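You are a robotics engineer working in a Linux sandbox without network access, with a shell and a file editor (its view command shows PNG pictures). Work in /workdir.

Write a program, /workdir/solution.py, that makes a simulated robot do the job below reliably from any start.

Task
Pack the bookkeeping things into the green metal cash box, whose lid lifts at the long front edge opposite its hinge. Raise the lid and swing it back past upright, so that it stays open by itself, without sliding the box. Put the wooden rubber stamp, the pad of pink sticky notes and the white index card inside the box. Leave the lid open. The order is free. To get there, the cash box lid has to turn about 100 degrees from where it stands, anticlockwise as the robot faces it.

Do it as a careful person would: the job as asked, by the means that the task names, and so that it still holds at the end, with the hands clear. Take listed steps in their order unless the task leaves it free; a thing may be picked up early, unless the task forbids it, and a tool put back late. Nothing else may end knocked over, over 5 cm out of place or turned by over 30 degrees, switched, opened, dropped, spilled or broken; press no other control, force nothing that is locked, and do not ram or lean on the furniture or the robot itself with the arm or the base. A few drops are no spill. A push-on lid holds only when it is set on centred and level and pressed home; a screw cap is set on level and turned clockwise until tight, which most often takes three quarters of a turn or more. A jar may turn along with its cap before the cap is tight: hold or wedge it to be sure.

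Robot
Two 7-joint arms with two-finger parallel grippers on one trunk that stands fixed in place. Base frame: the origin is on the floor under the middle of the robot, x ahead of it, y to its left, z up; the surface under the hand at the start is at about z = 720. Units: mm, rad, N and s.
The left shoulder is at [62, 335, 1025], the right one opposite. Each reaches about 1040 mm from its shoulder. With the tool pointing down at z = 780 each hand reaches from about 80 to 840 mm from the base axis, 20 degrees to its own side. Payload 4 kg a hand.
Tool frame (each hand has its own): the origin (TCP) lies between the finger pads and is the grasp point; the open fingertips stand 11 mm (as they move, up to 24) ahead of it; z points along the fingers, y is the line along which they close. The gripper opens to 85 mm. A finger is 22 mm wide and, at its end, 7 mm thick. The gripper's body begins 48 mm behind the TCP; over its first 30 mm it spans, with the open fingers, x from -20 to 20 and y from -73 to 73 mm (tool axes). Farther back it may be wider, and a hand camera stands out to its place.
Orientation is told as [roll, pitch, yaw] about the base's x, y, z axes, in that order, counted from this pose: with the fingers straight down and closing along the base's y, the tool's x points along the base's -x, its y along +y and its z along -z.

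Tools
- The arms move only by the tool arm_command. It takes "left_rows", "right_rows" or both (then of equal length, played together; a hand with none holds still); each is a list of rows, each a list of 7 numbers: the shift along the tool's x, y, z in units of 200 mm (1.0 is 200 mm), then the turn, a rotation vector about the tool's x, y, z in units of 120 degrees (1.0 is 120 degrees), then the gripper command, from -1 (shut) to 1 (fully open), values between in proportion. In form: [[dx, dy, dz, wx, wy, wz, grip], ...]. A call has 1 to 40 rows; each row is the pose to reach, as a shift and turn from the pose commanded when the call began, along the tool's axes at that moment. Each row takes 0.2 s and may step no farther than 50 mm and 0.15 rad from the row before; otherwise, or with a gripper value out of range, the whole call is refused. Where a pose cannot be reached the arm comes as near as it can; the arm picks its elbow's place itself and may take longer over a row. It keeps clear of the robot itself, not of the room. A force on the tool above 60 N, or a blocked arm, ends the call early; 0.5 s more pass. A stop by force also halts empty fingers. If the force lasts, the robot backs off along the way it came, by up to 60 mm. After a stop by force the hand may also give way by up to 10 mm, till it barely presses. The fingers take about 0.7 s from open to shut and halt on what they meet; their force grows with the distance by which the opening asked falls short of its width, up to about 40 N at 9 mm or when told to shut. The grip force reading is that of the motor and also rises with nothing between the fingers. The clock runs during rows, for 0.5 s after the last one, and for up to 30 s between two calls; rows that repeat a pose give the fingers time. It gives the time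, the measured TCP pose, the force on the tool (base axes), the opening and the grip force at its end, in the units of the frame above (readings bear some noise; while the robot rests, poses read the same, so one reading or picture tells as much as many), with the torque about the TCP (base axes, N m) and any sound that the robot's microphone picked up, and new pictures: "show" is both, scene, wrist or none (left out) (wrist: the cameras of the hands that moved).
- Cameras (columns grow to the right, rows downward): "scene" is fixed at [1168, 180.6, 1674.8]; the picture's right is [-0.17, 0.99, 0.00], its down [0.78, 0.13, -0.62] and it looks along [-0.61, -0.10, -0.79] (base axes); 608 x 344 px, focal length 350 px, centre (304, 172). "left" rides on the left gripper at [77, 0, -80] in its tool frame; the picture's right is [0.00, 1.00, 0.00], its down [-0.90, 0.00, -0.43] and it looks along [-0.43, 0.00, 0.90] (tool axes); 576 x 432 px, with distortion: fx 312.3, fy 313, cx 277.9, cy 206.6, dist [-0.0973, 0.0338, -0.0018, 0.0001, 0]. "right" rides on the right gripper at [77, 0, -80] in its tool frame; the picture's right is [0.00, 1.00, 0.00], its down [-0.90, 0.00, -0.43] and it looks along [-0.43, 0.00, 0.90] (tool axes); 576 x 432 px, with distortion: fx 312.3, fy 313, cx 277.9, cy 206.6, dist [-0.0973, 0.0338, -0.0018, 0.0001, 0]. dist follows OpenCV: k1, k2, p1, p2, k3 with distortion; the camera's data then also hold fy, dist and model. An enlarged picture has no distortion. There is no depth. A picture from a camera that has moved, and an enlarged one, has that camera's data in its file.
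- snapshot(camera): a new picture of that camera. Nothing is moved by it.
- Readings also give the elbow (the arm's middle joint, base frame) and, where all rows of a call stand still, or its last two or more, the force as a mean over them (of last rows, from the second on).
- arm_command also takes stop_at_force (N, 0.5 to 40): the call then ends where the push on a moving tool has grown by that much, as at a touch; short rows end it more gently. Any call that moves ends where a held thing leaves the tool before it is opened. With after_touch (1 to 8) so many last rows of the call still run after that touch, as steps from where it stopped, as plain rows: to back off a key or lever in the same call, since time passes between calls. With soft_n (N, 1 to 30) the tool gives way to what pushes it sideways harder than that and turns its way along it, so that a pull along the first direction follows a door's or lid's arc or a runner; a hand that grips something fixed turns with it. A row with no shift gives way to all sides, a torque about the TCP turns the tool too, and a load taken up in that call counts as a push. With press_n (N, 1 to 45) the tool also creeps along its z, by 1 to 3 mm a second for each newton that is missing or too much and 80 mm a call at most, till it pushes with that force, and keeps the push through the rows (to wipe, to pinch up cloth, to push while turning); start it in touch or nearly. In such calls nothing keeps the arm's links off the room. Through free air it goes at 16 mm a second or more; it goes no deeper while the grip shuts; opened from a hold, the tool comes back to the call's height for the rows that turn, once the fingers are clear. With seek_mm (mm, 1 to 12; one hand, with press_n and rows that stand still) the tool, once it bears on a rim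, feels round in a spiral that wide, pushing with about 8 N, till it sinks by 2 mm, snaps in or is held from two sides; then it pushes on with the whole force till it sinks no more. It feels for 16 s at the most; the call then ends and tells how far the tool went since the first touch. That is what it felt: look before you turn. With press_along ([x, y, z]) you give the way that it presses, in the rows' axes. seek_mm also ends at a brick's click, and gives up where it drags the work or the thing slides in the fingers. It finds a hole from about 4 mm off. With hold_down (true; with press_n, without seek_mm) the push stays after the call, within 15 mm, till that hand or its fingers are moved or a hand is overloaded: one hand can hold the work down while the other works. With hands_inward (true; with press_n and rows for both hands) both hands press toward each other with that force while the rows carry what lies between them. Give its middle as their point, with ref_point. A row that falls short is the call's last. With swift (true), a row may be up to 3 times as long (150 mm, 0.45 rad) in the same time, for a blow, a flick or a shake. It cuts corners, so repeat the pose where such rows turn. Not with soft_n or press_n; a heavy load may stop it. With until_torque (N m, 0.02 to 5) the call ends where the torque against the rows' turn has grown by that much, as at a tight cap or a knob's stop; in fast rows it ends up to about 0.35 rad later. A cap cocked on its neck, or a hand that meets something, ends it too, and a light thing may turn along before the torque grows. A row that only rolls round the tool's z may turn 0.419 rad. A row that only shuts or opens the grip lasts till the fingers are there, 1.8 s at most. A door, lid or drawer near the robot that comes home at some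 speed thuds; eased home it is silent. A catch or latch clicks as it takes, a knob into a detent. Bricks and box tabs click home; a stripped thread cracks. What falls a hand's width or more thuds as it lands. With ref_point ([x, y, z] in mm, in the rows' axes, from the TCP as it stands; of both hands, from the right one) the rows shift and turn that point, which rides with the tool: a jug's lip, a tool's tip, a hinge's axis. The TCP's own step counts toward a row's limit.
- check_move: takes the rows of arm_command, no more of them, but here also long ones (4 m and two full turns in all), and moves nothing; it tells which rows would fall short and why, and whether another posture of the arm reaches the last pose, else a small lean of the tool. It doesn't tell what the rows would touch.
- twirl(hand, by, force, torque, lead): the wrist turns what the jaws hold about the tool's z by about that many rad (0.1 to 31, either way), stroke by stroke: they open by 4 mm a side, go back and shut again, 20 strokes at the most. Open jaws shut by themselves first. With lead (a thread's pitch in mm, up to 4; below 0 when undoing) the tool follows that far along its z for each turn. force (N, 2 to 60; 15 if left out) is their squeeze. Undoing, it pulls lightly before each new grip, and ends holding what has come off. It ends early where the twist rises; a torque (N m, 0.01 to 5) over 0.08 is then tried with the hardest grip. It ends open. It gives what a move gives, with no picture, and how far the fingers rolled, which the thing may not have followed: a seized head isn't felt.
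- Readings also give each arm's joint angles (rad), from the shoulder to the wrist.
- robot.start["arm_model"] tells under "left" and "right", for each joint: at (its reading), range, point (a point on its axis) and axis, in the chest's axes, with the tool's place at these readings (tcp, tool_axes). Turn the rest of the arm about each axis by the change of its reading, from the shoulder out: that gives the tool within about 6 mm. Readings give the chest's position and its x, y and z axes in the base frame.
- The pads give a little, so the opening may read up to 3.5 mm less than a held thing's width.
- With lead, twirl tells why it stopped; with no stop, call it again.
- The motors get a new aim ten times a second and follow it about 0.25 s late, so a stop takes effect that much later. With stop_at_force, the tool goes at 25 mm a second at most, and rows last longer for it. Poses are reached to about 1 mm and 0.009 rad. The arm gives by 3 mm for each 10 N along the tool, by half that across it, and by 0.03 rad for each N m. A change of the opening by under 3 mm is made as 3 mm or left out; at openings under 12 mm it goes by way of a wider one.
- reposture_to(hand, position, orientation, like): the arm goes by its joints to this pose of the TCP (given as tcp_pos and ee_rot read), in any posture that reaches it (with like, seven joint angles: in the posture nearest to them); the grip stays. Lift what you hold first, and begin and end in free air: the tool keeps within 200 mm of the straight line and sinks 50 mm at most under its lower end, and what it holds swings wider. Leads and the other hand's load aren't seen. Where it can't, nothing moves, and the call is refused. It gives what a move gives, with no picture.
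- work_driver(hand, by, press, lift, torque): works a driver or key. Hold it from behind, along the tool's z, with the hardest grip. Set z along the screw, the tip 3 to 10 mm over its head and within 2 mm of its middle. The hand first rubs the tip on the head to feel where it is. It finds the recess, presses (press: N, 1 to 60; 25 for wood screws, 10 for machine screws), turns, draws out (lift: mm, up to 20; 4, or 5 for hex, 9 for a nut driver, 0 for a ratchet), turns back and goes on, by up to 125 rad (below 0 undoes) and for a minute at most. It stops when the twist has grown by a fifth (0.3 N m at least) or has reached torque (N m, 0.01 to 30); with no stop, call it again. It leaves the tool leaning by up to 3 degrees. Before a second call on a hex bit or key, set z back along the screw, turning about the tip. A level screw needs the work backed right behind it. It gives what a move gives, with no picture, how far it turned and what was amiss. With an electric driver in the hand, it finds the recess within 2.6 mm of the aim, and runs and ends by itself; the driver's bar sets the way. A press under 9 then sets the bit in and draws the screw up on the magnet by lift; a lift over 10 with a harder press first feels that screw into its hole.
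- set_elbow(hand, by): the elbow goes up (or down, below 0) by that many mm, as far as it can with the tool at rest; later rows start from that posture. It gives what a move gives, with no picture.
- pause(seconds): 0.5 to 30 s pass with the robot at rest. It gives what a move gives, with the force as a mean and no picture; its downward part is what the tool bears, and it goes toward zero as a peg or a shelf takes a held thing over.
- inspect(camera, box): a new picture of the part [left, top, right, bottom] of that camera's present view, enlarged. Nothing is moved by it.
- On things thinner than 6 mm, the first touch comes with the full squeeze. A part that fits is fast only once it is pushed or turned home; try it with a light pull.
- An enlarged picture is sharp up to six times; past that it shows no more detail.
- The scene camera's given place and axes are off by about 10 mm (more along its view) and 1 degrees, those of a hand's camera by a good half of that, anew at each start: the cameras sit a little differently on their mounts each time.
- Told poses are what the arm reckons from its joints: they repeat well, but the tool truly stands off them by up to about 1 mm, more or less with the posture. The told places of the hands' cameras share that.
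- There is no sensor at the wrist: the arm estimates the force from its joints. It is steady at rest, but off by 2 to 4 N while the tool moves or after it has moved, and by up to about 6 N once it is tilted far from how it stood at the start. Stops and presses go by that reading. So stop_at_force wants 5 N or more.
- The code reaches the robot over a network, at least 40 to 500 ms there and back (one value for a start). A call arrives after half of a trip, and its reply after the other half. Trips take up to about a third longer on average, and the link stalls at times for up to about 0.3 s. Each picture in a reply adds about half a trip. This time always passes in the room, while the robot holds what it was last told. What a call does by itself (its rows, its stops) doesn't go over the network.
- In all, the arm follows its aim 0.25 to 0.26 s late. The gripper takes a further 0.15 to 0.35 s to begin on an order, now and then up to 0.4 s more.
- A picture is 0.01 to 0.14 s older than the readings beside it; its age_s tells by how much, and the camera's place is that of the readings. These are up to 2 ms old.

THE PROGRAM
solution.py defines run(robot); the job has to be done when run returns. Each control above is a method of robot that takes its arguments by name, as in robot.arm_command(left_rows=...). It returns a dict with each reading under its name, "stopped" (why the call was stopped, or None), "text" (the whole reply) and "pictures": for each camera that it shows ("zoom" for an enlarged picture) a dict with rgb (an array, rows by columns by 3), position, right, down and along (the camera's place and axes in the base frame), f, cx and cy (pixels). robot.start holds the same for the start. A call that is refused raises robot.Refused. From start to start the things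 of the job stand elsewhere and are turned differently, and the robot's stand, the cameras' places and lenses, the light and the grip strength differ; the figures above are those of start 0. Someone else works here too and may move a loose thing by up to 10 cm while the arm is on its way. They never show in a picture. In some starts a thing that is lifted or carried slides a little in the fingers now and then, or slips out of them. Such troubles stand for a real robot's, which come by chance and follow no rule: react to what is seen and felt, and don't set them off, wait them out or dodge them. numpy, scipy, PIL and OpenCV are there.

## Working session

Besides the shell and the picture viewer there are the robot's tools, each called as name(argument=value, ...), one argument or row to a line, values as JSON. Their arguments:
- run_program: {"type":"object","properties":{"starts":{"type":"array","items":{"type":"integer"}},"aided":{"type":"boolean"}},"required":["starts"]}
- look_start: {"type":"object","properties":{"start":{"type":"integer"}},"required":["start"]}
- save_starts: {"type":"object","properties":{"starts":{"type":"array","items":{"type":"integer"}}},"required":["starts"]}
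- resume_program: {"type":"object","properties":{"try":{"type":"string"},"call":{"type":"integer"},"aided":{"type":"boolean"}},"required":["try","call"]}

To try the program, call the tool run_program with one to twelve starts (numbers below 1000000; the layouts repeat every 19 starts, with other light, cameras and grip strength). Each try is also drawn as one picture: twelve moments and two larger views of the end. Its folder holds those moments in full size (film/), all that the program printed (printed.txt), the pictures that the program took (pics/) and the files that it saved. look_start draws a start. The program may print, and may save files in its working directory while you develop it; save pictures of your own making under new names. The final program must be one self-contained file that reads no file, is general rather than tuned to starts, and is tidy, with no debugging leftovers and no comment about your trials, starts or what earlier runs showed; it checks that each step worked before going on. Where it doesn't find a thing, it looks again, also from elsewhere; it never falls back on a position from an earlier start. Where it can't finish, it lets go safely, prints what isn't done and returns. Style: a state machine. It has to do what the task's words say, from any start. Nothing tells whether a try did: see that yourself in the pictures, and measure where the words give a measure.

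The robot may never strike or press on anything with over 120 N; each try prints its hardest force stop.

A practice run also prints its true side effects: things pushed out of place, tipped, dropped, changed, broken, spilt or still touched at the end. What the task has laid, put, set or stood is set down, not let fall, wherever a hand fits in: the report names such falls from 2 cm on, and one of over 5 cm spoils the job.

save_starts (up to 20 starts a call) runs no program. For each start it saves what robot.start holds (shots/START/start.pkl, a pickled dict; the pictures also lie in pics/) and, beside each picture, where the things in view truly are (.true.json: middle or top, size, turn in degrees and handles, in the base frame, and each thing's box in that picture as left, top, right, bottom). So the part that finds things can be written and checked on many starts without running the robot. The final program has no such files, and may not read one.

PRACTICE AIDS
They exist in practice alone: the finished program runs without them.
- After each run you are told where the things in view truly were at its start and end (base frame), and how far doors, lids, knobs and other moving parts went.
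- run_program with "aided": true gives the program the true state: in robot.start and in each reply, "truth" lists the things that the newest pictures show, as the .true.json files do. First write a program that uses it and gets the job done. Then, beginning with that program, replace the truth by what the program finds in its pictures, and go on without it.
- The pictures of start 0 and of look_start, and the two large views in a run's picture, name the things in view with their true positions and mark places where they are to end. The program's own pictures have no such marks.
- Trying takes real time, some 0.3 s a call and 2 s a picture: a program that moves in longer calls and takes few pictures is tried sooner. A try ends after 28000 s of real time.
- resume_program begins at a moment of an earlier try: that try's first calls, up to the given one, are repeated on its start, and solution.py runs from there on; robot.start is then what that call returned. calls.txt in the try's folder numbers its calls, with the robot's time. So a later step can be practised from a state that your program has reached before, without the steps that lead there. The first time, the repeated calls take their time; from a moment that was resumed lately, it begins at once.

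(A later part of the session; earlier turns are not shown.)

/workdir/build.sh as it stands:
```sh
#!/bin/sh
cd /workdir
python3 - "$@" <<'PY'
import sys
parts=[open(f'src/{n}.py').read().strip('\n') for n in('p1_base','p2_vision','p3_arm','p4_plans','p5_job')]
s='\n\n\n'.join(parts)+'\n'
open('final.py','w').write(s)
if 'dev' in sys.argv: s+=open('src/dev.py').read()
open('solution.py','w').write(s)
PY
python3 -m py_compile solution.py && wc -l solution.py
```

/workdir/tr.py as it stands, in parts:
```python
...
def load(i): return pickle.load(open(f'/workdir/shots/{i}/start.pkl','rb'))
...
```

```bash
cd /workdir && sed -n 176,300p runs/042_start89/log.txt | cut -c1-330 | sed -e 's/ q \[[^]]*\]//' | grep -v "^STATE" | cut -c1-260
```

```text
  #143 snap scene [('cash box l', [612.0, -96.0, 854.0], 105.0, None), ('rubber sta', [597.0, 167.0, 759.0], 125.0, 0), ('sticky not', [519.0, -158.0, 729.0], -135.0, 0), ('index card', [725.0, 401.0, 721.0], 47.0, 0), ('cash box', [520.0, -187.0, 746.0], -45.
      see_sheet index card [(1.0, array([731.4, 368.7, 720. ,  46.5]), 1.0)]
  #145 arm_ l n=24 t 174.2 [678.4, 365.8, 839.9] F [0.0, -0.3, 1.4] w 85.3 0.1  
  #146 snap left [('cash box l', [612.0, -96.0, 854.0], 105.0, None), ('rubber sta', [597.0, 167.0, 759.0], 125.0, 0), ('sticky not', [519.0, -158.0, 729.0], -135.0, 0), ('index card', [725.0, 401.0, 721.0], 47.0, 0), ('cash box', [520.0, -187.0, 746.0], -45.0
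      see_sheet index card [(1.0, array([724.9, 401.7, 720. ,  46.5]), 1.0)]
      see_table_edge  [707.1 419.8 720.  134.6]
  #148 arm_ l n=3 t 176.2 [744.2, 389.7, 798.0] F [-0.3, 0.1, 2.4] w 85.3 0.1  
  #149 snap left [('cash box l', [612.0, -96.0, 854.0], 105.0, None), ('rubber sta', [597.0, 167.0, 759.0], 125.0, 0), ('sticky not', [519.0, -158.0, 729.0], -135.0, 0), ('index card', [725.0, 401.0, 721.0], 47.0, 0), ('cash box', [520.0, -187.0, 746.0], -45.0
      see_sheet index card [(1.0, array([725.2, 401.8, 720. ,  46.4]), 1.0)]
  #150 arm_ l n=3 t 178.7 [744.6, 388.8, 798.3] F [-0.2, 1.2, 1.0] w 16.6 0.0  
  #151 arm_ l n=2 t 179.7 [745.2, 389.7, 756.8] F [2.0, 1.0, 1.5] w 16.6 0.2  
  #152 arm_ l n=13 stop_at t 182.0 [745.3, 390.2, 747.8] F [0.2, 0.7, 1.9] w 16.6 0.0 stopped in row 9 (left hand): the force on the tool changed by as much as was asked; the commanded pose now lies on the row's line, as far along as the tool got 
  #153 arm_ l n=5 press_n t 184.0 [740.9, 395.8, 747.4] F [2.5, -3.7, 14.5] w 15.8 1.1  
  #154 arm_ l n=6 t 185.8 [735.8, 398.5, 786.4] F [0.5, -1.9, -0.2] w 15.1 0.0  
  #156 arm_ l n=6 t 187.7 [663.9, 404.6, 838.2] F [0.2, 0.1, 1.2] w 85.3 0.0  
  #157 snap left [('cash box l', [612.0, -96.0, 854.0], 105.0, None), ('rubber sta', [597.0, 167.0, 759.0], 125.0, 0), ('sticky not', [519.0, -158.0, 729.0], -135.0, 0), ('index card', [717.0, 407.0, 721.0], 47.0, 0), ('cash box', [520.0, -187.0, 746.0], -45.0
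      see_sheet index card [(1.0, array([716.6, 407.6, 720. ,  46.6]), 1.0)]
      see_table_edge  [705.5 418.9 720.  134.6]
  #159 arm_ l n=15 t 192.0 [498.7, 266.0, 1006.6] F [0.8, -0.4, 0.7] w 85.3 0.1  
  #160 arm_ l n=1 t 192.7 [499.8, 265.4, 1003.9] F [-0.3, -0.2, 2.3] w 85.3 0.0  
  #161 repo l n=0 t 201.9 [598.3, 430.2, 1000.2] F [1.0, -1.6, -0.1] w 85.3 0.1  
  #163 arm_ l n=3 t 206.1 [598.6, 430.2, 1000.1] F [0.8, -1.7, -0.5] w 30.2 0.1  
  #164 arm_ l n=5 t 207.6 [626.4, 502.0, 841.4] F [0.5, -0.1, 1.1] w 30.2 0.2  
  #165 arm_ l n=3 t 208.8 [626.0, 503.6, 723.4] F [-0.1, -1.1, -0.8] w 30.2 0.1  
  #166 arm_ l n=1 t 209.5 [626.7, 501.2, 721.3] F [-1.5, 0.9, -0.2] w 30.2 0.0  
  #167 arm_ l n=20 stop_at t 214.1 [682.7, 445.2, 721.9] F [-1.9, -0.7, -0.5] w 30.2 0.2  
  #168 arm_ l n=3 t 215.8 [682.6, 445.3, 721.8] F [-2.7, -0.2, -0.3] w 0.0 17.2  
  #169 arm_ l n=3 t 217.7 [682.6, 445.2, 721.8] F [-2.8, -0.5, -0.4] w 29.9 0.0  
  #170 arm_ l n=4 t 219.1 [625.7, 502.4, 722.4] F [-0.3, -1.5, -0.9] w 29.9 0.1  
  #171 arm_ l n=6 t 221.0 [626.9, 501.2, 842.4] F [-0.2, -1.3, -0.9] w 29.9 0.0  
TROUBLE pinch_card the fingers missed the card
  #172 paus l n=0 t 222.5 [627.4, 501.0, 842.3] F [0.3, -1.2, -0.5] w 29.9 0.0  
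  #173 arm_ l n=3 t 223.7 [627.4, 501.0, 842.4] F [0.4, -1.2, -0.6] w 29.9 0.1  
  #174 arm_ l n=5 t 225.2 [626.9, 501.1, 931.5] F [-0.9, -1.2, 0.0] w 29.9 0.0  
  #176 arm_ l n=12 t 228.2 [597.3, 265.9, 1006.5] F [-1.3, 1.6, -1.0] w 85.3 0.0  
  #177 arm_ l n=1 t 229.0 [599.7, 264.9, 1004.7] F [-0.2, -0.1, -1.3] w 85.3 0.1  
  #178 repo l n=0 t 238.8 [498.5, 265.6, 1005.1] F [1.5, 2.7, 3.2] w 85.3 0.0  
  #179 snap right [('cash box l', [612.0, -96.0, 854.0], 105.0, None), ('rubber sta', [597.0, 167.0, 759.0], 125.0, 0), ('sticky not', [519.0, -158.0, 729.0], -135.0, 0), ('index card', [732.0, 349.0, 721.0], 47.0, 0), ('cash box', [520.0, -187.0, 746.0], -45.
      track_box  (0.99, array([ 516.2, -185.4,  720. ,   44.1]), 105.0)
  #181 arm_ l n=15 t 242.9 [663.4, 401.5, 837.7] F [-0.2, -0.6, 1.5] w 85.3 0.0  
  #182 snap left [('cash box l', [612.0, -96.0, 854.0], 105.0, None), ('rubber sta', [597.0, 167.0, 759.0], 125.0, 0), ('sticky not', [519.0, -158.0, 729.0], -135.0, 0), ('index card', [732.0, 349.0, 721.0], 47.0, 0), ('cash box', [520.0, -187.0, 746.0], -45.0
      see_sheet index card [(1.0, array([731.6, 349.6, 720. ,  46.2]), 1.0), (0.68, array([710.4, 370.6, 720. ,  44.6]), 1.0)]
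  #184 arm_ l n=2 t 244.6 [678.9, 349.0, 838.8] F [1.6, 0.1, 1.0] w 85.3 0.1  
  #185 snap left [('cash box l', [612.0, -96.0, 854.0], 105.0, None), ('rubber sta', [597.0, 167.0, 759.0], 125.0, 0), ('sticky not', [519.0, -158.0, 729.0], -135.0, 0), ('index card', [732.0, 349.0, 721.0], 47.0, 0), ('cash box', [520.0, -187.0, 746.0], -45.0
      see_sheet index card [(1.0, array([731.9, 347.3, 720. ,  46.1]), 1.0), (0.66, array([711.2, 367.8, 720. ,  44.4]), 1.0)]
      see_table_edge  [684.7 395.3 720.  134.5]
  #187 arm_ l n=3 t 246.7 [752.0, 332.8, 799.1] F [1.1, 1.6, 2.2] w 85.3 0.1  
  #188 arm_ l n=1 t 247.4 [751.0, 334.6, 798.6] F [1.1, 1.4, 1.8] w 85.3 0.0  
  #189 snap left [('cash box l', [612.0, -96.0, 854.0], 105.0, None), ('rubber sta', [597.0, 167.0, 759.0], 125.0, 0), ('sticky not', [519.0, -158.0, 729.0], -135.0, 0), ('index card', [732.0, 349.0, 721.0], 47.0, 0), ('cash box', [520.0, -187.0, 746.0], -45.0
      see_sheet index card [(1.0, array([732.2, 349.5, 720. ,  46.2]), 1.0), (0.74, array([710. , 370.7, 720. ,  46.4]), 1.0)]
  #190 arm_ l n=3 t 249.9 [751.1, 334.5, 798.7] F [1.0, 1.4, 1.8] w 15.8 0.0  
  #191 arm_ l n=2 t 250.9 [751.5, 334.5, 756.1] F [-0.1, 0.0, 2.8] w 15.8 0.0  
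  #192 arm_ l n=12 stop_at t 253.2 [752.3, 334.6, 747.9] F [0.1, 0.2, 2.8] w 15.8 0.0 stopped in row 9 (left hand): the force on the tool changed by as much as was asked; the commanded pose now lies on the row's line, as far along as the tool got 
  #193 arm_ l n=19 press_n t 257.5 [719.1, 370.5, 747.1] F [4.7, -3.7, 14.8] w 16.9 0.6  
  #194 arm_ l n=6 t 259.3 [713.1, 373.4, 786.2] F [-0.2, 1.6, 0.5] w 15.8 0.1  
  #196 arm_ l n=6 t 261.1 [644.9, 382.1, 838.6] F [0.5, 0.7, 0.7] w 85.3 0.1  
  #197 snap left [('cash box l', [612.0, -96.0, 854.0], 105.0, None), ('rubber sta', [597.0, 167.0, 759.0], 125.0, 0), ('sticky not', [519.0, -158.0, 729.0], -135.0, 0), ('index card', [696.0, 380.0, 721.0], 47.0, 0), ('cash box', [520.0, -187.0, 746.0], -45.0
      see_sheet index card [(1.0, array([695.3, 380.8, 720. ,  46.5]), 1.0)]
      see_table_edge  [681.4 394.9 720.  134.6]
  #199 arm_ l n=3 t 263.2 [715.6, 367.7, 798.9] F [-0.3, 0.2, 2.5] w 85.3 0.1  
  #200 snap left [('cash box l', [612.0, -96.0, 854.0], 105.0, None), ('rubber sta', [597.0, 167.0, 759.0], 125.0, 0), ('sticky not', [519.0, -158.0, 729.0], -135.0, 0), ('index card', [696.0, 380.0, 721.0], 47.0, 0), ('cash box', [520.0, -187.0, 746.0], -45.0
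      see_sheet index card [(1.0, array([695.9, 380.9, 720. ,  46.4]), 1.0)]
  #201 arm_ l n=3 t 265.9 [715.6, 367.6, 799.2] F [-0.5, 0.2, 2.4] w 15.8 0.0  
  #202 arm_ l n=2 t 266.9 [715.3, 368.8, 756.7] F [0.2, 1.0, 3.0] w 15.8 0.1  
  #203 arm_ l n=13 stop_at t 269.3 [715.4, 368.6, 747.8] F [0.2, 0.8, 3.3] w 15.8 0.2 stopped in row 9 (left hand): the force on the tool changed by as much as was asked; the commanded pose now lies on the row's line, as far along as the tool got 
  #204 arm_ l n=3 press_n t 270.4 [714.2, 371.3, 747.5] F [2.5, -3.2, 10.6] w 16.6 0.8  
  #205 arm_ l n=6 t 272.2 [709.9, 374.5, 789.6] F [0.8, 0.4, 1.3] w 15.8 0.2  
  #207 arm_ l n=6 t 274.1 [638.6, 381.8, 838.9] F [0.0, 0.1, 1.8] w 85.3 0.1  
  #208 snap left [('cash box l', [612.0, -96.0, 854.0], 105.0, None), ('rubber sta', [597.0, 167.0, 759.0], 125.0, 0), ('sticky not', [519.0, -158.0, 729.0], -135.0, 0), ('index card', [693.0, 384.0, 721.0], 47.0, 0), ('cash box', [520.0, -187.0, 746.0], -45.0
      see_sheet index card [(1.0, array([692.4, 384.9, 720. ,  46.7]), 1.0)]
      see_table_edge  [682.  395.5 720.  134.6]
  #210 arm_ l n=15 t 278.4 [499.0, 264.8, 1004.5] F [0.5, 0.2, 0.0] w 85.3 0.0  
  #211 repo l n=0 t 287.5 [598.5, 430.5, 999.8] F [0.5, -1.4, 0.5] w 85.3 0.1  
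  #213 arm_ l n=3 t 291.6 [598.7, 430.4, 999.8] F [0.6, -1.2, 0.6] w 30.2 0.1  
  #214 arm_ l n=5 t 293.1 [602.3, 478.5, 841.9] F [0.0, -0.8, 0.2] w 30.2 0.1  
  #215 arm_ l n=3 t 294.3 [602.9, 479.4, 721.6] F [0.5, 0.8, 1.6] w 30.2 0.0  
  #216 arm_ l n=21 stop_at t 299.0 [659.0, 421.4, 722.3] F [-1.2, -0.1, -0.8] w 30.2 0.0  
  #217 arm_ l n=3 t 300.8 [658.9, 421.5, 722.3] F [-1.1, 0.0, -1.0] w 2.5 18.5  
  #218 arm_ l n=3 t 302.0 [658.8, 421.5, 744.3] F [-1.6, 1.1, -1.4] w 2.5 18.6  
  #219 arm_ l n=5 t 303.5 [701.1, 379.4, 800.7] F [-0.5, -0.1, -0.7] w 2.5 17.8  
      carry index card len 562 z 59.0 72.0 49.0 inside 41.0 twist [-135. -136.] cpu 3.4
  #221 arm_ l n=26 t 312.9 [367.4, -11.7, 812.9] F [0.4, -1.4, 1.3] w 2.5 18.1  
  #222 arm_ l n=1 t 313.7 [367.1, -10.2, 813.4] F [0.8, 0.1, 0.6] w 2.5 18.5  
  #224 arm_ r n=2 t 314.7 [446.9, -421.3, 970.3] F [0.2, -1.1, 2.6] w 85.0 0.1  
  #225 snap right [('cash box l', [612.0, -96.0, 854.0], 105.0, None), ('rubber sta', [597.0, 167.0, 759.0], 125.0, 0), ('sticky not', [519.0, -158.0, 729.0], -135.0, 0), ('index card', [381.0, -30.0, 770.0], 45.0, 61), ('cash box', [520.0, -187.0, 746.0], -45
      track_box  (0.99, array([ 516.4, -185.7,  720. ,   44.1]), 105.0)
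  #227 arm_ r n=11 t 318.6 [569.1, -219.3, 1021.3] F [0.9, -0.1, 0.0] w 85.0 0.1  
  #228 arm_ r n=1 t 319.4 [569.7, -217.7, 1020.3] F [0.5, -1.0, -0.7] w 85.0 0.1  
  #230 arm_ r n=20 t 324.8 [569.1, -217.1, 1019.8] F [0.6, -1.0, -0.8] w 85.0 0.1  
  #231 snap right [('cash box l', [612.0, -96.0, 854.0], 105.0, None), ('rubber sta', [597.0, 167.0, 759.0], 125.0, 0), ('sticky not', [519.0, -158.0, 729.0], -135.0, 0), ('index card', [381.0, -30.0, 770.0], 45.0, 61), ('cash box', [520.0, -187.0, 746.0], -45
      track_box  (0.8, array([ 521.4, -189.8,  720. ,   44.6]), 105.0)
  #233 arm_ r n=23 t 330.9 [471.6, -465.7, 970.5] F [0.3, 0.2, 3.0] w 85.0 0.1  
TROUBLE lay_card the box has moved
  #234 paus l n=0 t 332.5 [367.2, -10.3, 813.8] F [0.2, -1.3, 2.4] w 2.5 18.2  
  #235 arm_ l n=3 t 333.7 [366.6, -10.6, 843.8] F [0.2, -1.0, 0.1] w 2.5 17.8  
      carry index card len 58 z 80.0 80.0 49.0 inside 90.0 twist [-136. -136.] cpu 0.0
  #237 arm_ l n=2 t 334.9 [388.6, -54.8, 812.5] F [-0.1, -0.4, 2.0] w 2.5 18.2  
  #238 snap right [('cash box l', [612.0, -96.0, 854.0], 105.0, None), ('rubber sta', [597.0, 167.0, 759.0], 125.0, 0), ('sticky not', [519.0, -158.0, 729.0], -135.0, 0), ('index card', [402.0, -75.0, 768.0], 45.0, 61), ('cash box', [520.0, -187.0, 746.0], -45
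      track_box  (0.99, array([ 517. , -185.2,  720. ,   44.4]), 105.0)
      carry index card len 307 z 49.0 113.0 103.0 inside 137.0 twist [-136. -136.] cpu 0.1
  #240 arm_ l n=11 t 338.2 [558.2, -221.8, 862.4] F [0.2, -1.4, 1.0] w 1.4 17.4  
  #241 snap right [('cash box l', [612.0, -96.0, 854.0], 105.0, None), ('rubber sta', [597.0, 167.0, 759.0], 125.0, 0), ('sticky not', [519.0, -158.0, 729.0], -135.0, 0), ('index card', [582.0, -251.0, 820.0], 45.0, 46), ('cash box', [520.0, -187.0, 746.0], -4
      track_held index card [-2.6 -0.   9.5  2.2]
  #242 arm_ l n=1 t 339.4 [553.4, -218.4, 868.7] F [-0.3, -0.7, 1.3] w 1.4 16.7  
  #243 arm_ l n=14 stop_at t 342.8 [554.7, -218.3, 800.9] F [-0.8, -0.6, 2.3] w 1.4 17.0  
  #244 arm_ l n=13 t 345.9 [545.9, -207.7, 783.2] F [0.8, -0.1, 2.5] w 70.9 0.1  
  #245 arm_ l n=4 t 347.2 [535.7, -194.8, 812.9] F [-0.6, -0.1, 0.6] w 70.9 0.1  
  #246 arm_ l n=4 t 348.6 [535.8, -194.6, 879.8] F [2.2, -1.4, 0.5] w 70.9 0.0  
  #248 arm_ l n=25 t 354.2 [598.7, 264.9, 1004.7] F [0.8, -0.2, 1.8] w 85.3 0.1  
  #249 repo l n=0 t 359.2 [498.5, 265.2, 1004.4] F [0.9, 0.4, 2.3] w 85.3 0.1  
  #251 arm_ l n=23 t 364.6 [542.5, -206.9, 840.9] F [0.4, 0.2, 1.2] w 85.3 0.0  
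  #252 arm_ l n=1 t 365.3 [541.2, -206.6, 837.4] F [1.6, -1.0, 1.7] w 85.3 0.0  
  #253 snap left [('cash box l', [612.0, -96.0, 854.0], 105.0, None), ('rubber sta', [597.0, 167.0, 759.0], 125.0, 0), ('sticky not', [519.0, -158.0, 729.0], -135.0, 0), ('index card', [569.0, -240.0, 725.0], 44.0, 0), ('cash box', [520.0, -187.0, 746.0], -45.
      see_sheet index card [(1.0, array([ 569.5, -239.3,  724. ,   43.9]), 1.0), (0.69, array([ 548.2, -217.1,  724. ,   43.8]), 1.0), (0.68, array([ 541.9, -265.9,  724. ,   43.9]), 1.0)]
```

```bash
cd /workdir && sed -i "s/^HOOKS = .*/HOOKS = set()/" src/dev.py && grep -n "^HOOKS\|^FAULTS" src/dev.py && ./build.sh dev && rm -rf src_bak3 && cp -r src src_bak3
```

```text
68:FAULTS = {}
83:HOOKS = set()
1824 solution.py
```

run_program(
  starts=[93,94,95,96,97,98,99,100,101,102,103,104],
  aided=true,
)

```text
start 93: the program ran to its end; ended at 454 s after 326 calls; force stops 0; side effects: none; picture: runs/043_start93/film.png
truly, at the start (base frame, mm): cash box lid middle [589.0, -189.0, 796.0], turned to -0.0 degrees (shut 0.0, open 105.0); rubber stamp middle [687.0, 30.0, 759.0], turned -134.0 degrees; sticky notes middle [527.0, 45.0, 725.0], turned -130.0 degrees; index card middle [750.0, 277.0, 721.0], turned 9.0 degrees; cash box middle [590.0, -187.0, 746.0], turned -45.0 degrees
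truly, at the end (base frame, mm): cash box lid middle [682.0, -95.0, 854.0], turned to 105.0 degrees (shut 0.0, open 105.0); rubber stamp middle [511.0, -165.0, 763.0], turned 135.0 degrees; cash box top [590.0, -187.0, 724.0], turned -45.0 degrees; sticky notes middle [581.0, -151.0, 729.0], turned -45.0 degrees; index card middle [626.0, -231.0, 725.0], turned 39.0 degrees; cash box middle [590.0, -187.0, 746.0], turned -45.0 degrees
truly, parts that move: cash box lid turns from 0 (shut) to 105 (open) degrees: -0 at the start, -0 to 105 on the way, 105 at the end
grasp: the sticky-note pad is not where it was
set_down: stopped in row 12 (left hand): the held thing left the tool; the commanded pose is now the measured one
The lid is open and all three things are in the box.

start 94: the program ran to its end; ended at 346 s after 223 calls; force stops 0; side effects: none; picture: runs/043_start94/film.png
truly, at the start (base frame, mm): cash box lid middle [518.0, -189.0, 796.0], turned to -0.0 degrees (shut 0.0, open 105.0); rubber stamp middle [607.0, 30.0, 759.0], turned -99.0 degrees; sticky notes middle [448.0, 37.0, 725.0], turned -44.0 degrees; index card middle [745.0, 218.0, 721.0], turned -28.0 degrees; cash box middle [520.0, -187.0, 746.0], turned -45.0 degrees
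truly, at the end (base frame, mm): cash box lid middle [612.0, -96.0, 854.0], turned to 105.0 degrees (shut 0.0, open 105.0); rubber stamp middle [441.0, -166.0, 763.0], turned -45.0 degrees; cash box top [520.0, -187.0, 724.0], turned -45.0 degrees; sticky notes middle [522.0, -158.0, 729.0], turned 135.0 degrees; index card middle [548.0, -219.0, 732.0], turned -47.0 degrees; cash box middle [520.0, -187.0, 746.0], turned -45.0 degrees
truly, parts that move: cash box lid turns from 0 (shut) to 105 (open) degrees: -0 at the start, -0 to 105 on the way, 105 at the end
The lid is open and all three things are in the box.

start 95: the program ran to its end; ended at 252 s after 154 calls; force stops 0; side effects: none; picture: runs/043_start95/film.png
truly, at the start (base frame, mm): cash box lid middle [518.0, -189.0, 796.0], turned to -0.0 degrees (shut 0.0, open 105.0); rubber stamp middle [726.0, 149.0, 759.0], turned -41.0 degrees; sticky notes middle [483.0, 151.0, 725.0], turned -131.0 degrees; index card middle [846.0, 315.0, 721.0], turned 91.0 degrees
truly, at the end (base frame, mm): cash box lid middle [612.0, -96.0, 854.0], turned to 105.0 degrees (shut 0.0, open 105.0); rubber stamp middle [440.0, -167.0, 763.0], turned -45.0 degrees; cash box top [520.0, -187.0, 724.0], turned -45.0 degrees; sticky notes middle [518.0, -160.0, 729.0], turned 135.0 degrees; index card middle [553.0, -205.0, 733.0], turned 105.0 degrees; cash box middle [520.0, -187.0, 746.0], turned -45.0 degrees
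truly, parts that move: cash box lid turns from 0 (shut) to 105 (open) degrees: -0 at the start, -0 to 105 on the way, 105 at the end
The lid is open and all three things are in the box.

start 96: the program ran to its end; ended at 250 s after 158 calls; force stops 0; side effects: none; picture: runs/043_start96/film.png
truly, at the start (base frame, mm): cash box lid middle [483.0, -224.0, 796.0], turned to -0.0 degrees (shut 0.0, open 105.0); rubber stamp middle [594.0, -33.0, 759.0], turned -6.0 degrees; sticky notes middle [491.0, 153.0, 725.0], turned 40.0 degrees; index card middle [636.0, 152.0, 721.0], turned -52.0 degrees; cash box middle [484.0, -223.0, 746.0], turned -45.0 degrees
truly, at the end (base frame, mm): cash box lid middle [576.0, -131.0, 854.0], turned to 105.0 degrees (shut 0.0, open 105.0); rubber stamp middle [404.0, -201.0, 763.0], turned -45.0 degrees; cash box top [484.0, -223.0, 724.0], turned -45.0 degrees; sticky notes middle [485.0, -193.0, 729.0], turned -45.0 degrees; index card middle [512.0, -252.0, 732.0], turned -46.0 degrees; cash box middle [484.0, -223.0, 746.0], turned -45.0 degrees
truly, parts that move: cash box lid turns from 0 (shut) to 105 (open) degrees: -0 at the start, -0 to 105 on the way, 105 at the end
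The lid is open and all three things are in the box.

start 97: the program ran to its end; ended at 330 s after 205 calls; force stops 0; side effects: none; picture: runs/043_start97/film.png
truly, at the start (base frame, mm): cash box lid middle [518.0, -260.0, 796.0], turned to -0.0 degrees (shut 0.0, open 105.0); rubber stamp middle [572.0, -101.0, 759.0], turned -137.0 degrees; sticky notes middle [572.0, 151.0, 725.0], turned -73.0 degrees; index card middle [712.0, 271.0, 721.0], turned -43.0 degrees
truly, at the end (base frame, mm): cash box lid middle [612.0, -166.0, 854.0], turned to 105.0 degrees (shut 0.0, open 105.0); rubber stamp middle [437.0, -244.0, 763.0], turned 135.0 degrees; cash box top [520.0, -258.0, 724.0], turned -45.0 degrees; sticky notes middle [507.0, -216.0, 729.0], turned 135.0 degrees; index card middle [550.0, -285.0, 731.0], turned -46.0 degrees; cash box middle [520.0, -258.0, 746.0], turned -45.0 degrees
truly, parts that move: cash box lid turns from 0 (shut) to 105 (open) degrees: -0 at the start, -0 to 105 on the way, 105 at the end
grasp: the sticky-note pad is not where it was
The lid is open and all three things are in the box.

start 98: the program ran to its end; ended at 268 s after 154 calls; force stops 0; side effects: none; picture: runs/043_start98/film.png
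truly, at the start (base frame, mm): cash box lid middle [518.0, -189.0, 796.0], turned to -0.0 degrees (shut 0.0, open 105.0); rubber stamp middle [648.0, 11.0, 759.0], turned -39.0 degrees; sticky notes middle [421.0, 64.0, 725.0], turned 20.0 degrees; index card middle [751.0, 205.0, 721.0], turned 115.0 degrees; cash box middle [520.0, -187.0, 746.0], turned -45.0 degrees
truly, at the end (base frame, mm): cash box lid middle [612.0, -96.0, 854.0], turned to 105.0 degrees (shut 0.0, open 105.0); rubber stamp middle [442.0, -165.0, 763.0], turned -45.0 degrees; cash box top [520.0, -188.0, 724.0], turned -45.0 degrees; sticky notes middle [521.0, -158.0, 729.0], turned -45.0 degrees; index card middle [551.0, -214.0, 732.0], turned 136.0 degrees; cash box middle [520.0, -188.0, 746.0], turned -45.0 degrees
truly, parts that move: cash box lid turns from 0 (shut) to 105 (open) degrees: -0 at the start, -0 to 105 on the way, 105 at the end
The lid is open and all three things are in the box.

start 99: the program ran to its end; ended at 262 s after 150 calls; force stops 0; side effects: none; picture: runs/043_start99/film.png
truly, at the start (base frame, mm): cash box lid middle [553.0, -154.0, 796.0], turned to -0.0 degrees (shut 0.0, open 105.0); rubber stamp middle [712.0, 234.0, 759.0], turned -169.0 degrees; sticky notes middle [549.0, 141.0, 725.0], turned 33.0 degrees; index card middle [841.0, 306.0, 721.0], turned -110.0 degrees; cash box middle [555.0, -152.0, 746.0], turned -45.0 degrees
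truly, at the end (base frame, mm): cash box lid middle [647.0, -60.0, 854.0], turned to 105.0 degrees (shut 0.0, open 105.0); rubber stamp middle [470.0, -136.0, 763.0], turned 135.0 degrees; cash box top [555.0, -152.0, 724.0], turned -45.0 degrees; sticky notes middle [554.0, -122.0, 729.0], turned -134.0 degrees; index card middle [599.0, -196.0, 725.0], turned -136.0 degrees; cash box middle [555.0, -152.0, 746.0], turned -45.0 degrees
truly, parts that move: cash box lid turns from 0 (shut) to 105 (open) degrees: -0 at the start, -0 to 105 on the way, 105 at the end
The lid is open and all three things are in the box.

start 100: the program ran to its end; ended at 315 s after 206 calls; force stops 0; side effects: none; picture: runs/043_start100/film.png
truly, at the start (base frame, mm): cash box lid middle [518.0, -189.0, 796.0], turned to -0.0 degrees (shut 0.0, open 105.0); rubber stamp middle [567.0, 228.0, 759.0], turned -156.0 degrees; sticky notes middle [546.0, 7.0, 725.0], turned -95.0 degrees; index card middle [747.0, 331.0, 721.0], turned 102.0 degrees
truly, at the end (base frame, mm): cash box lid middle [612.0, -95.0, 854.0], turned to 105.0 degrees (shut 0.0, open 105.0); rubber stamp middle [435.0, -173.0, 763.0], turned 138.0 degrees; cash box top [520.0, -187.0, 724.0], turned -45.0 degrees; sticky notes middle [520.0, -160.0, 729.0], turned 135.0 degrees; index card middle [546.0, -214.0, 733.0], turned 128.0 degrees; cash box middle [520.0, -187.0, 746.0], turned -45.0 degrees
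truly, parts that move: cash box lid turns from 0 (shut) to 105 (open) degrees: -0 at the start, -0 to 105 on the way, 105 at the end
set_down: stopped in row 14 (left hand): the held thing left the tool; the commanded pose is now the measured one
The lid is open and all three things are in the box.

start 101: the program ran to its end; ended at 321 s after 153 calls; force stops 0; side effects: none; picture: runs/043_start101/film.png
truly, at the start (base frame, mm): cash box lid middle [553.0, -224.0, 796.0], turned to -0.0 degrees (shut 0.0, open 105.0); rubber stamp middle [713.0, 42.0, 759.0], turned -161.0 degrees; sticky notes middle [590.0, 184.0, 725.0], turned -171.0 degrees; index card middle [738.0, 298.0, 721.0], turned 64.0 degrees; cash box middle [555.0, -223.0, 746.0], turned -45.0 degrees
truly, at the end (base frame, mm): cash box lid middle [647.0, -131.0, 854.0], turned to 105.0 degrees (shut 0.0, open 105.0); rubber stamp middle [476.0, -200.0, 763.0], turned 134.0 degrees; cash box top [555.0, -223.0, 724.0], turned -45.0 degrees; sticky notes middle [547.0, -186.0, 729.0], turned 45.0 degrees; index card middle [605.0, -273.0, 725.0], turned 43.0 degrees; cash box middle [555.0, -223.0, 746.0], turned -45.0 degrees
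truly, parts that move: cash box lid turns from 0 (shut) to 105 (open) degrees: -0 at the start, -0 to 105 on the way, 105 at the end
The lid is open and all three things are in the box.

start 102: the program ran to its end; ended at 324 s after 195 calls; force stops 0; side effects: none; picture: runs/043_start102/film.png
truly, at the start (base frame, mm): cash box lid middle [483.0, -224.0, 796.0], turned to -0.0 degrees (shut 0.0, open 105.0); rubber stamp middle [705.0, 115.0, 759.0], turned 29.0 degrees; sticky notes middle [468.0, 82.0, 725.0], turned -115.0 degrees; index card middle [610.0, 253.0, 721.0], turned -110.0 degrees; cash box middle [484.0, -223.0, 746.0], turned -45.0 degrees
truly, at the end (base frame, mm): cash box lid middle [576.0, -131.0, 854.0], turned to 105.0 degrees (shut 0.0, open 105.0); rubber stamp middle [401.0, -208.0, 763.0], turned -45.0 degrees; cash box top [484.0, -223.0, 724.0], turned -45.0 degrees; sticky notes middle [484.0, -195.0, 729.0], turned 135.0 degrees; index card middle [518.0, -244.0, 732.0], turned -62.0 degrees; cash box middle [484.0, -223.0, 746.0], turned -45.0 degrees
truly, parts that move: cash box lid turns from 0 (shut) to 105 (open) degrees: -0 at the start, -0 to 105 on the way, 105 at the end
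set_down: stopped in row 6 (left hand): the held thing left the tool; the commanded pose is now the measured one
set_down: stopped in row 25 (left hand): the held thing left the tool; the commanded pose is now the measured one
The lid is open and all three things are in the box.

start 103: the program ran to its end; ended at 828 s after 100 calls; force stops 0; side effects: none; picture: runs/043_start103/film.png
truly, at the start (base frame, mm): cash box lid middle [518.0, -189.0, 796.0], turned to -0.0 degrees (shut 0.0, open 105.0); rubber stamp middle [658.0, 146.0, 759.0], turned -121.0 degrees; sticky notes middle [561.0, 194.0, 725.0], turned 112.0 degrees; index card middle [763.0, 353.0, 721.0], turned -150.0 degrees; cash box middle [520.0, -187.0, 746.0], turned -45.0 degrees
truly, at the end (base frame, mm): cash box lid middle [612.0, -96.0, 854.0], turned to 105.0 degrees (shut 0.0, open 105.0); rubber stamp middle [658.0, 146.0, 759.0], turned -121.0 degrees; cash box top [520.0, -187.0, 724.0], turned -45.0 degrees; sticky notes middle [522.0, -163.0, 729.0], turned -45.0 degrees; index card middle [763.0, 353.0, 721.0], turned -150.0 degrees; cash box middle [520.0, -187.0, 746.0], turned -45.0 degrees
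truly, parts that move: cash box lid turns from 0 (shut) to 105 (open) degrees: -0 at the start, -0 to 105 on the way, 105 at the end
set_down: the sticky-note pad has slipped out
recover: there is no free way for the left hand
recover: there is no free way for the left hand
recover: there is no free way for the left hand
recover: there is no free way for the left hand
recover: there is no free way for the left hand
recover: there is no free way for the left hand
recover: there is no free way for the left hand
recover: there is no free way for the left hand
recover: there is no free way for the left hand
recover: there is no free way for the left hand
recover: there is no free way for the left hand
recover: there is no free way for the left hand
recover: there is no free way for the left hand
recover: there is no free way for the left hand
recover: there is no free way for the left hand
recover: there is no free way for the left hand
recover: there is no free way for the left hand
recover: there is no free way for the left hand
recover: there is no free way for the left hand
recover: there is no free way for the left hand
recover: there is no free way for the left hand
recover: there is no free way for the left hand
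recover: there is no free way for the left hand
recover: there is no free way for the left hand
recover: there is no free way for the left hand
recover: there is no free way for the left hand
recover: there is no free way for the left hand
recover: there is no free way for the left hand
recover: there is no free way for the left hand
recover: there is no free way for the left hand
recover: there is no free way for the left hand
recover: there is no free way for the left hand
recover: there is no free way for the left hand
recover: there is no free way for the left hand
recover: there is no free way for the left hand
recover: there is no free way for the left hand
recover: there is no free way for the left hand
recover: there is no free way for the left hand
recover: there is no free way for the left hand
recover: there is no free way for the left hand
Not done: the index card was not seen in the box; the rubber stamp was not seen in the box
The sticky-note pad was not set down: it slipped out of the fingers and fell into the box.

start 104: the program ran to its end; ended at 237 s after 143 calls; force stops 0; side effects: none; picture: runs/043_start104/film.png
truly, at the start (base frame, mm): cash box lid middle [518.0, -189.0, 796.0], turned to -0.0 degrees (shut 0.0, open 105.0); rubber stamp middle [647.0, 61.0, 759.0], turned 34.0 degrees; sticky notes middle [348.0, 1.0, 725.0], turned -117.0 degrees; index card middle [728.0, 334.0, 721.0], turned -111.0 degrees; cash box middle [520.0, -187.0, 746.0], turned -45.0 degrees
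truly, at the end (base frame, mm): cash box lid middle [612.0, -96.0, 854.0], turned to 105.0 degrees (shut 0.0, open 105.0); rubber stamp middle [440.0, -152.0, 763.0], turned 47.0 degrees; cash box top [520.0, -187.0, 724.0], turned -45.0 degrees; sticky notes middle [518.0, -159.0, 729.0], turned -134.0 degrees; index card middle [572.0, -239.0, 725.0], turned -140.0 degrees; cash box middle [520.0, -187.0, 746.0], turned -45.0 degrees
truly, parts that move: cash box lid turns from 0 (shut) to 105 (open) degrees: -0 at the start, -0 to 105 on the way, 105 at the end
The lid is open and all three things are in the box.
```

```bash
cd /workdir && sed -n 55,100p runs/043_start103/log.txt | cut -c1-330
```

```text
  #47 snap left [('cash box l', [612.0, -96.0, 854.0], 105.0, None), ('rubber sta', [658.0, 146.0, 759.0], -121.0, 0), ('sticky not', [561.0, 194.0, 725.0], 112.0, 0), ('index card', [763.0, 353.0, 721.0], -150.0, 0), ('cash box', [520.0, -187.0, 746.0], -45.0, 0)]
      track_held sticky-note pad [-0.3  0.   0.7  0.5]
  #48 arm_ l n=3 t 63.3 [562.0, 193.2, 752.8] F [0.0, -0.5, -0.3] w 76.0 41.2 q [0.46, 0.87, 0.33, 1.6, -0.38, 0.74, -0.35]  
STATE set_down sticky-note pad | box [ 519.  -186.9  720.    44.3] 105.0 edge [549.5 260.3 720.  134.8] {'rubber': array([657.7, 143.3, 720. ,  60.3]), 'sticky': array([561.3, 194.3, 720. ,  22.3])}
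      carry sticky-note pad len 307 z 21.0 31.0 21.0 inside 56.0 twist [  22. -136.] cpu 0.3
  #50 arm_ l n=23 t 68.9 [489.4, 112.5, 761.5] F [-0.2, -0.4, -1.5] w 76.0 41.7 q [0.26, 0.81, -0.32, 1.72, 0.37, 0.68, 1.36]  
  #51 arm_ l n=8 t 71.1 [364.7, -28.6, 752.1] F [-1.1, -1.1, -0.9] w 76.0 41.4 q [0.67, 0.82, -0.31, 1.76, 0.4, 0.63, 1.15]  
  #52 snap right [('cash box l', [612.0, -96.0, 854.0], 105.0, None), ('rubber sta', [658.0, 146.0, 759.0], -121.0, 0), ('sticky not', [365.0, -28.0, 740.0], -46.0, 0), ('index card', [763.0, 353.0, 721.0], -150.0, 0), ('cash box', [520.0, -187.0, 746.0], -45.0, 0)]
      track_box  (0.98, array([ 518.5, -181.5,  720. ,   44.8]), 105.0)
  #53 snap left [('cash box l', [612.0, -96.0, 854.0], 105.0, None), ('rubber sta', [658.0, 146.0, 759.0], -121.0, 0), ('sticky not', [365.0, -28.0, 740.0], -46.0, 0), ('index card', [763.0, 353.0, 721.0], -150.0, 0), ('cash box', [520.0, -187.0, 746.0], -45.0, 0)]
      track_held sticky-note pad [-0.1 -0.5  0.2  0.6]
      carry sticky-note pad len 264 z 20.0 71.0 36.0 inside 74.0 twist [-136. -136.] cpu 0.9
  #55 arm_ l n=11 t 75.6 [519.0, -159.3, 767.5] F [-1.2, -0.1, 0.1] w 76.0 41.4 q [0.69, 1.17, -0.36, 0.84, 0.35, 1.18, 1.39]  
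  #56 arm_ l n=3 stop_at t 76.8 [519.4, -159.3, 752.7] F [-0.7, -0.7, 0.5] w 64.8 0.1 q [0.7, 1.19, -0.35, 0.82, 0.36, 1.18, 1.39] stopped in row 3 (left hand): the held thing left the tool; the commanded pose is now the measured one 
TROUBLE set_down the sticky-note pad has slipped out
STATE recover sticky-note pad | box [ 519.  -186.9  720.    44.3] 105.0 edge [549.5 260.3 720.  134.8] {'rubber': array([657.7, 143.3, 720. ,  60.3]), 'sticky': array([561.3, 194.3, 720. ,  22.3])}
  #57 paus l n=0 t 78.4 [520.9, -160.8, 758.0] F [-0.5, -0.8, 5.4] w 0.0 31.9 q [0.7, 1.19, -0.35, 0.81, 0.35, 1.19, 1.4]  
  #58 arm_ l n=3 t 80.3 [520.9, -160.9, 758.3] F [-1.6, -0.7, 0.7] w 16.0 0.1 q [0.7, 1.19, -0.35, 0.81, 0.35, 1.19, 1.4]  
  #59 arm_ l n=5 t 81.9 [519.1, -159.6, 842.9] F [-0.5, 0.1, -0.1] w 16.0 0.1 q [0.7, 1.09, -0.37, 0.75, 0.34, 1.35, 1.41]  
TROUBLE recover there is no free way for the left hand
STATE recover sticky-note pad | box [ 519.  -186.9  720.    44.3] 105.0 edge [549.5 260.3 720.  134.8] {'rubber': array([657.7, 143.3, 720. ,  60.3]), 'sticky': array([ 520.9, -160.8,  720. ,    0. ])}
  #60 paus l n=0 t 100.1 [519.3, -159.8, 843.2] F [-0.6, -0.4, 0.1] w 16.0 0.0 q [0.7, 1.09, -0.37, 0.74, 0.34, 1.35, 1.41]  
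  #61 arm_ l n=3 t 101.3 [519.3, -159.8, 843.2] F [-0.7, -0.6, 0.1] w 16.0 0.1 q [0.7, 1.09, -0.37, 0.74, 0.34, 1.35, 1.41]  
  #62 arm_ l n=5 t 102.8 [518.7, -160.6, 933.1] F [-0.8, -1.8, -0.2] w 16.0 0.0 q [0.73, 1.04, -0.37, 0.55, 0.32, 1.58, 1.45]  
TROUBLE recover there is no free way for the left hand
STATE recover sticky-note pad | box [ 519.  -186.9  720.    44.3] 105.0 edge [549.5 260.3 720.  134.8] {'rubber': array([657.7, 143.3, 720. ,  60.3]), 'sticky': array([ 520.9, -160.8,  720. ,    0. ])}
  #63 paus l n=0 t 121.1 [519.1, -160.4, 932.9] F [-0.8, -1.9, 0.1] w 16.0 0.1 q [0.73, 1.04, -0.37, 0.55, 0.32, 1.58, 1.45]  
TROUBLE recover there is no free way for the left hand
STATE recover sticky-note pad | box [ 519.  -186.9  720.    44.3] 105.0 edge [549.5 260.3 720.  134.8] {'rubber': array([657.7, 143.3, 720. ,  60.3]), 'sticky': array([ 520.9, -160.8,  720. ,    0. ])}
  #64 paus l n=0 t 139.4 [519.1, -160.4, 932.8] F [-0.5, -2.0, 0.1] w 16.0 0.0 q [0.73, 1.04, -0.37, 0.55, 0.32, 1.58, 1.45]  
TROUBLE recover there is no free way for the left hand
STATE recover sticky-note pad | box [ 519.  -186.9  720.    44.3] 105.0 edge [549.5 260.3 720.  134.8] {'rubber': array([657.7, 143.3, 720. ,  60.3]), 'sticky': array([ 520.9, -160.8,  720. ,    0. ])}
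  #65 paus l n=0 t 158.9 [519.1, -160.4, 932.9] F [-0.6, -1.9, 0.2] w 16.0 0.1 q [0.73, 1.04, -0.37, 0.55, 0.32, 1.58, 1.45]  
TROUBLE recover there is no free way for the left hand
STATE recover sticky-note pad | box [ 519.  -186.9  720.    44.3] 105.0 edge [549.5 260.3 720.  134.8] {'rubber': array([657.7, 143.3, 720. ,  60.3]), 'sticky': array([ 520.9, -160.8,  720. ,    0. ])}
  #66 paus l n=0 t 179.2 [519.2, -160.4, 932.9] F [-0.5, -1.9, 0.0] w 16.0 0.0 q [0.73, 1.04, -0.37, 0.55, 0.32, 1.58, 1.45]  
TROUBLE recover there is no free way for the left hand
STATE recover sticky-note pad | box [ 519.  -186.9  720.    44.3] 105.0 edge [549.5 260.3 720.  134.8] {'rubber': array([657.7, 143.3, 720. ,  60.3]), 'sticky': array([ 520.9, -160.8,  720. ,    0. ])}
  #67 paus l n=0 t 198.6 [519.1, -160.4, 932.9] F [-0.6, -2.0, 0.0] w 16.0 0.1 q [0.73, 1.04, -0.37, 0.55, 0.32, 1.58, 1.45]  
TROUBLE recover there is no free way for the left hand
STATE recover sticky-note pad | box [ 519.  -186.9  720.    44.3] 105.0 edge [549.5 260.3 720.  134.8] {'rubber': array([657.7, 143.3, 720. ,  60.3]), 'sticky': array([ 520.9, -160.8,  720. ,    0. ])}
  #68 paus l n=0 t 217.9 [519.1, -160.4, 932.9] F [-0.6, -1.9, 0.2] w 16.0 0.1 q [0.73, 1.04, -0.37, 0.55, 0.32, 1.58, 1.45]  
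TROUBLE recover there is no free way for the left hand
STATE recover sticky-note pad | box [ 519.  -186.9  720.    44.3] 105.0 edge [549.5 260.3 720.  134.8] {'rubber': array([657.7, 143.3, 720. ,  60.3]), 'sticky': array([ 520.9, -160.8,  720. ,    0. ])}
  #69 paus l n=0 t 236.0 [519.1, -160.4, 932.9] F [-0.6, -2.0, 0.1] w 16.0 0.1 q [0.73, 1.04, -0.37, 0.55, 0.32, 1.58, 1.45]  
TROUBLE recover there is no free way for the left hand
```

View /workdir/runs/043_start103/film.png

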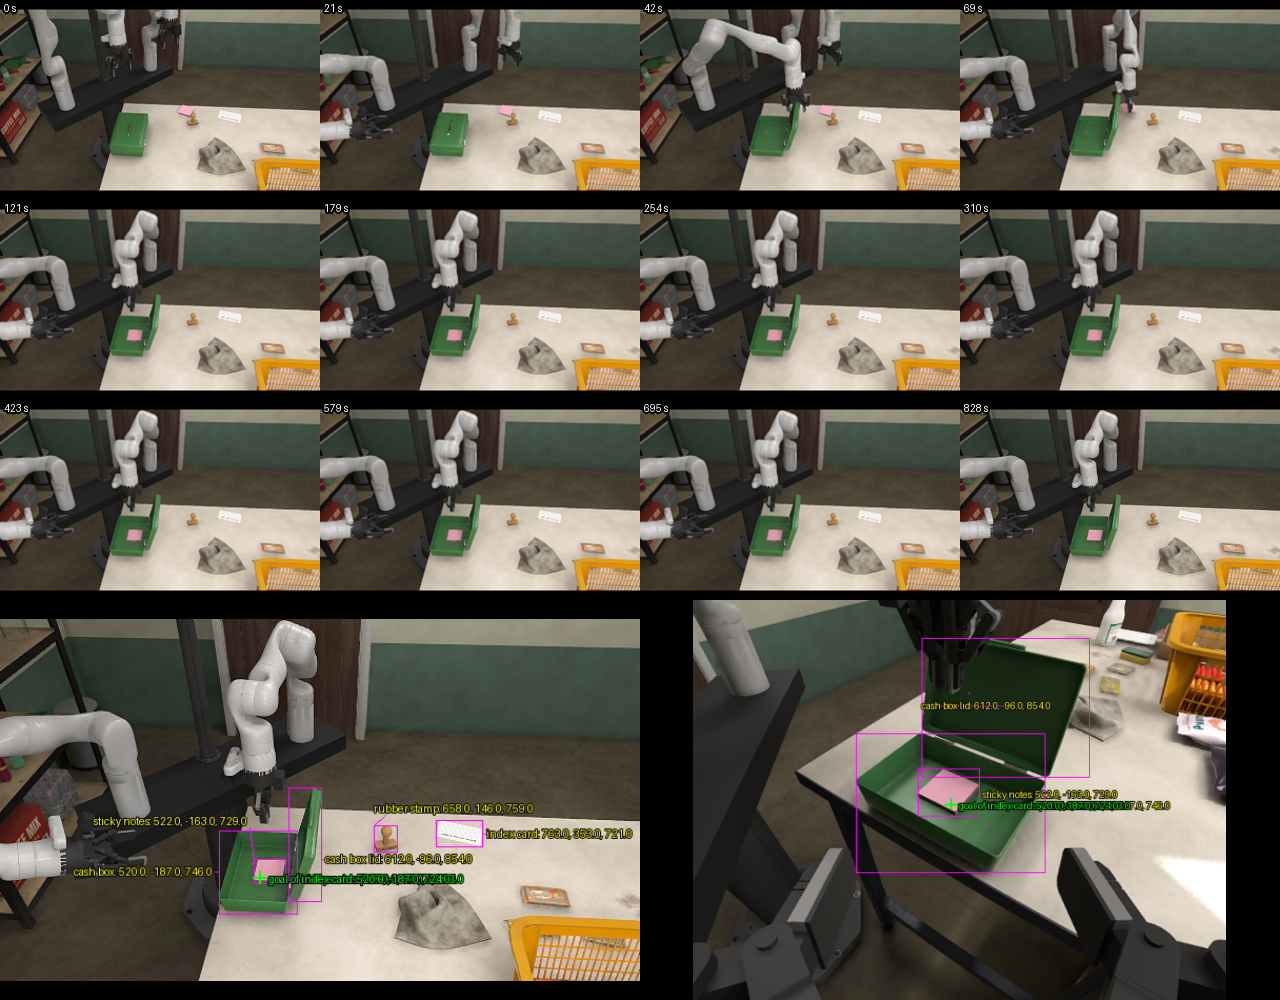

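```bash
cd /workdir && cat off.py && cat ed.py && python3 - <<'E'
import pickle,glob,numpy as np
S=[]
for f in sorted(glob.glob('shots/*/start.pkl'))[:200]:
    s=pickle.load(open(f,'rb'))
    S.append(np.add(s['chest position'], s['arm_model']['left']['point'][1]))
S=np.array(S); print(len(S),S.min(0),S.max(0),S.std(0))
E
```

```text
from rv import *
class R:
    def __init__(s,n): s.start=pickle.load(open(f'/workdir/shots/{n%19}/start.pkl','rb'))
def arm_at(s,pose=None):
    a=Arm(R(s),'left')
    if pose is not None:
        a.reading=dict(a.reading); a.reading['left_tcp_pos']=pose.place; a.reading['left_ee_rot']=Rotation.from_matrix(pose.axes@FINGERS_DOWN).as_euler('xyz')
    return a
def show(p): return np.r_[p.place,np.degrees(yaw_of(p))]
V,A,P,J,B,D='src/p2_vision.py','src/p3_arm.py','src/p4_plans.py','src/p5_job.py','src/p1_base.py','src/dev.py'
def sub(f,a,b):
    s=open(f).read(); assert s.count(a)==1,(f,s.count(a),a); open(f,'w').write(s.replace(a,b))
119 [  57.2  333.9 1024.6] [  63.9  335.5 1025. ] [1.4355583  0.37076445 0.09489475]
```

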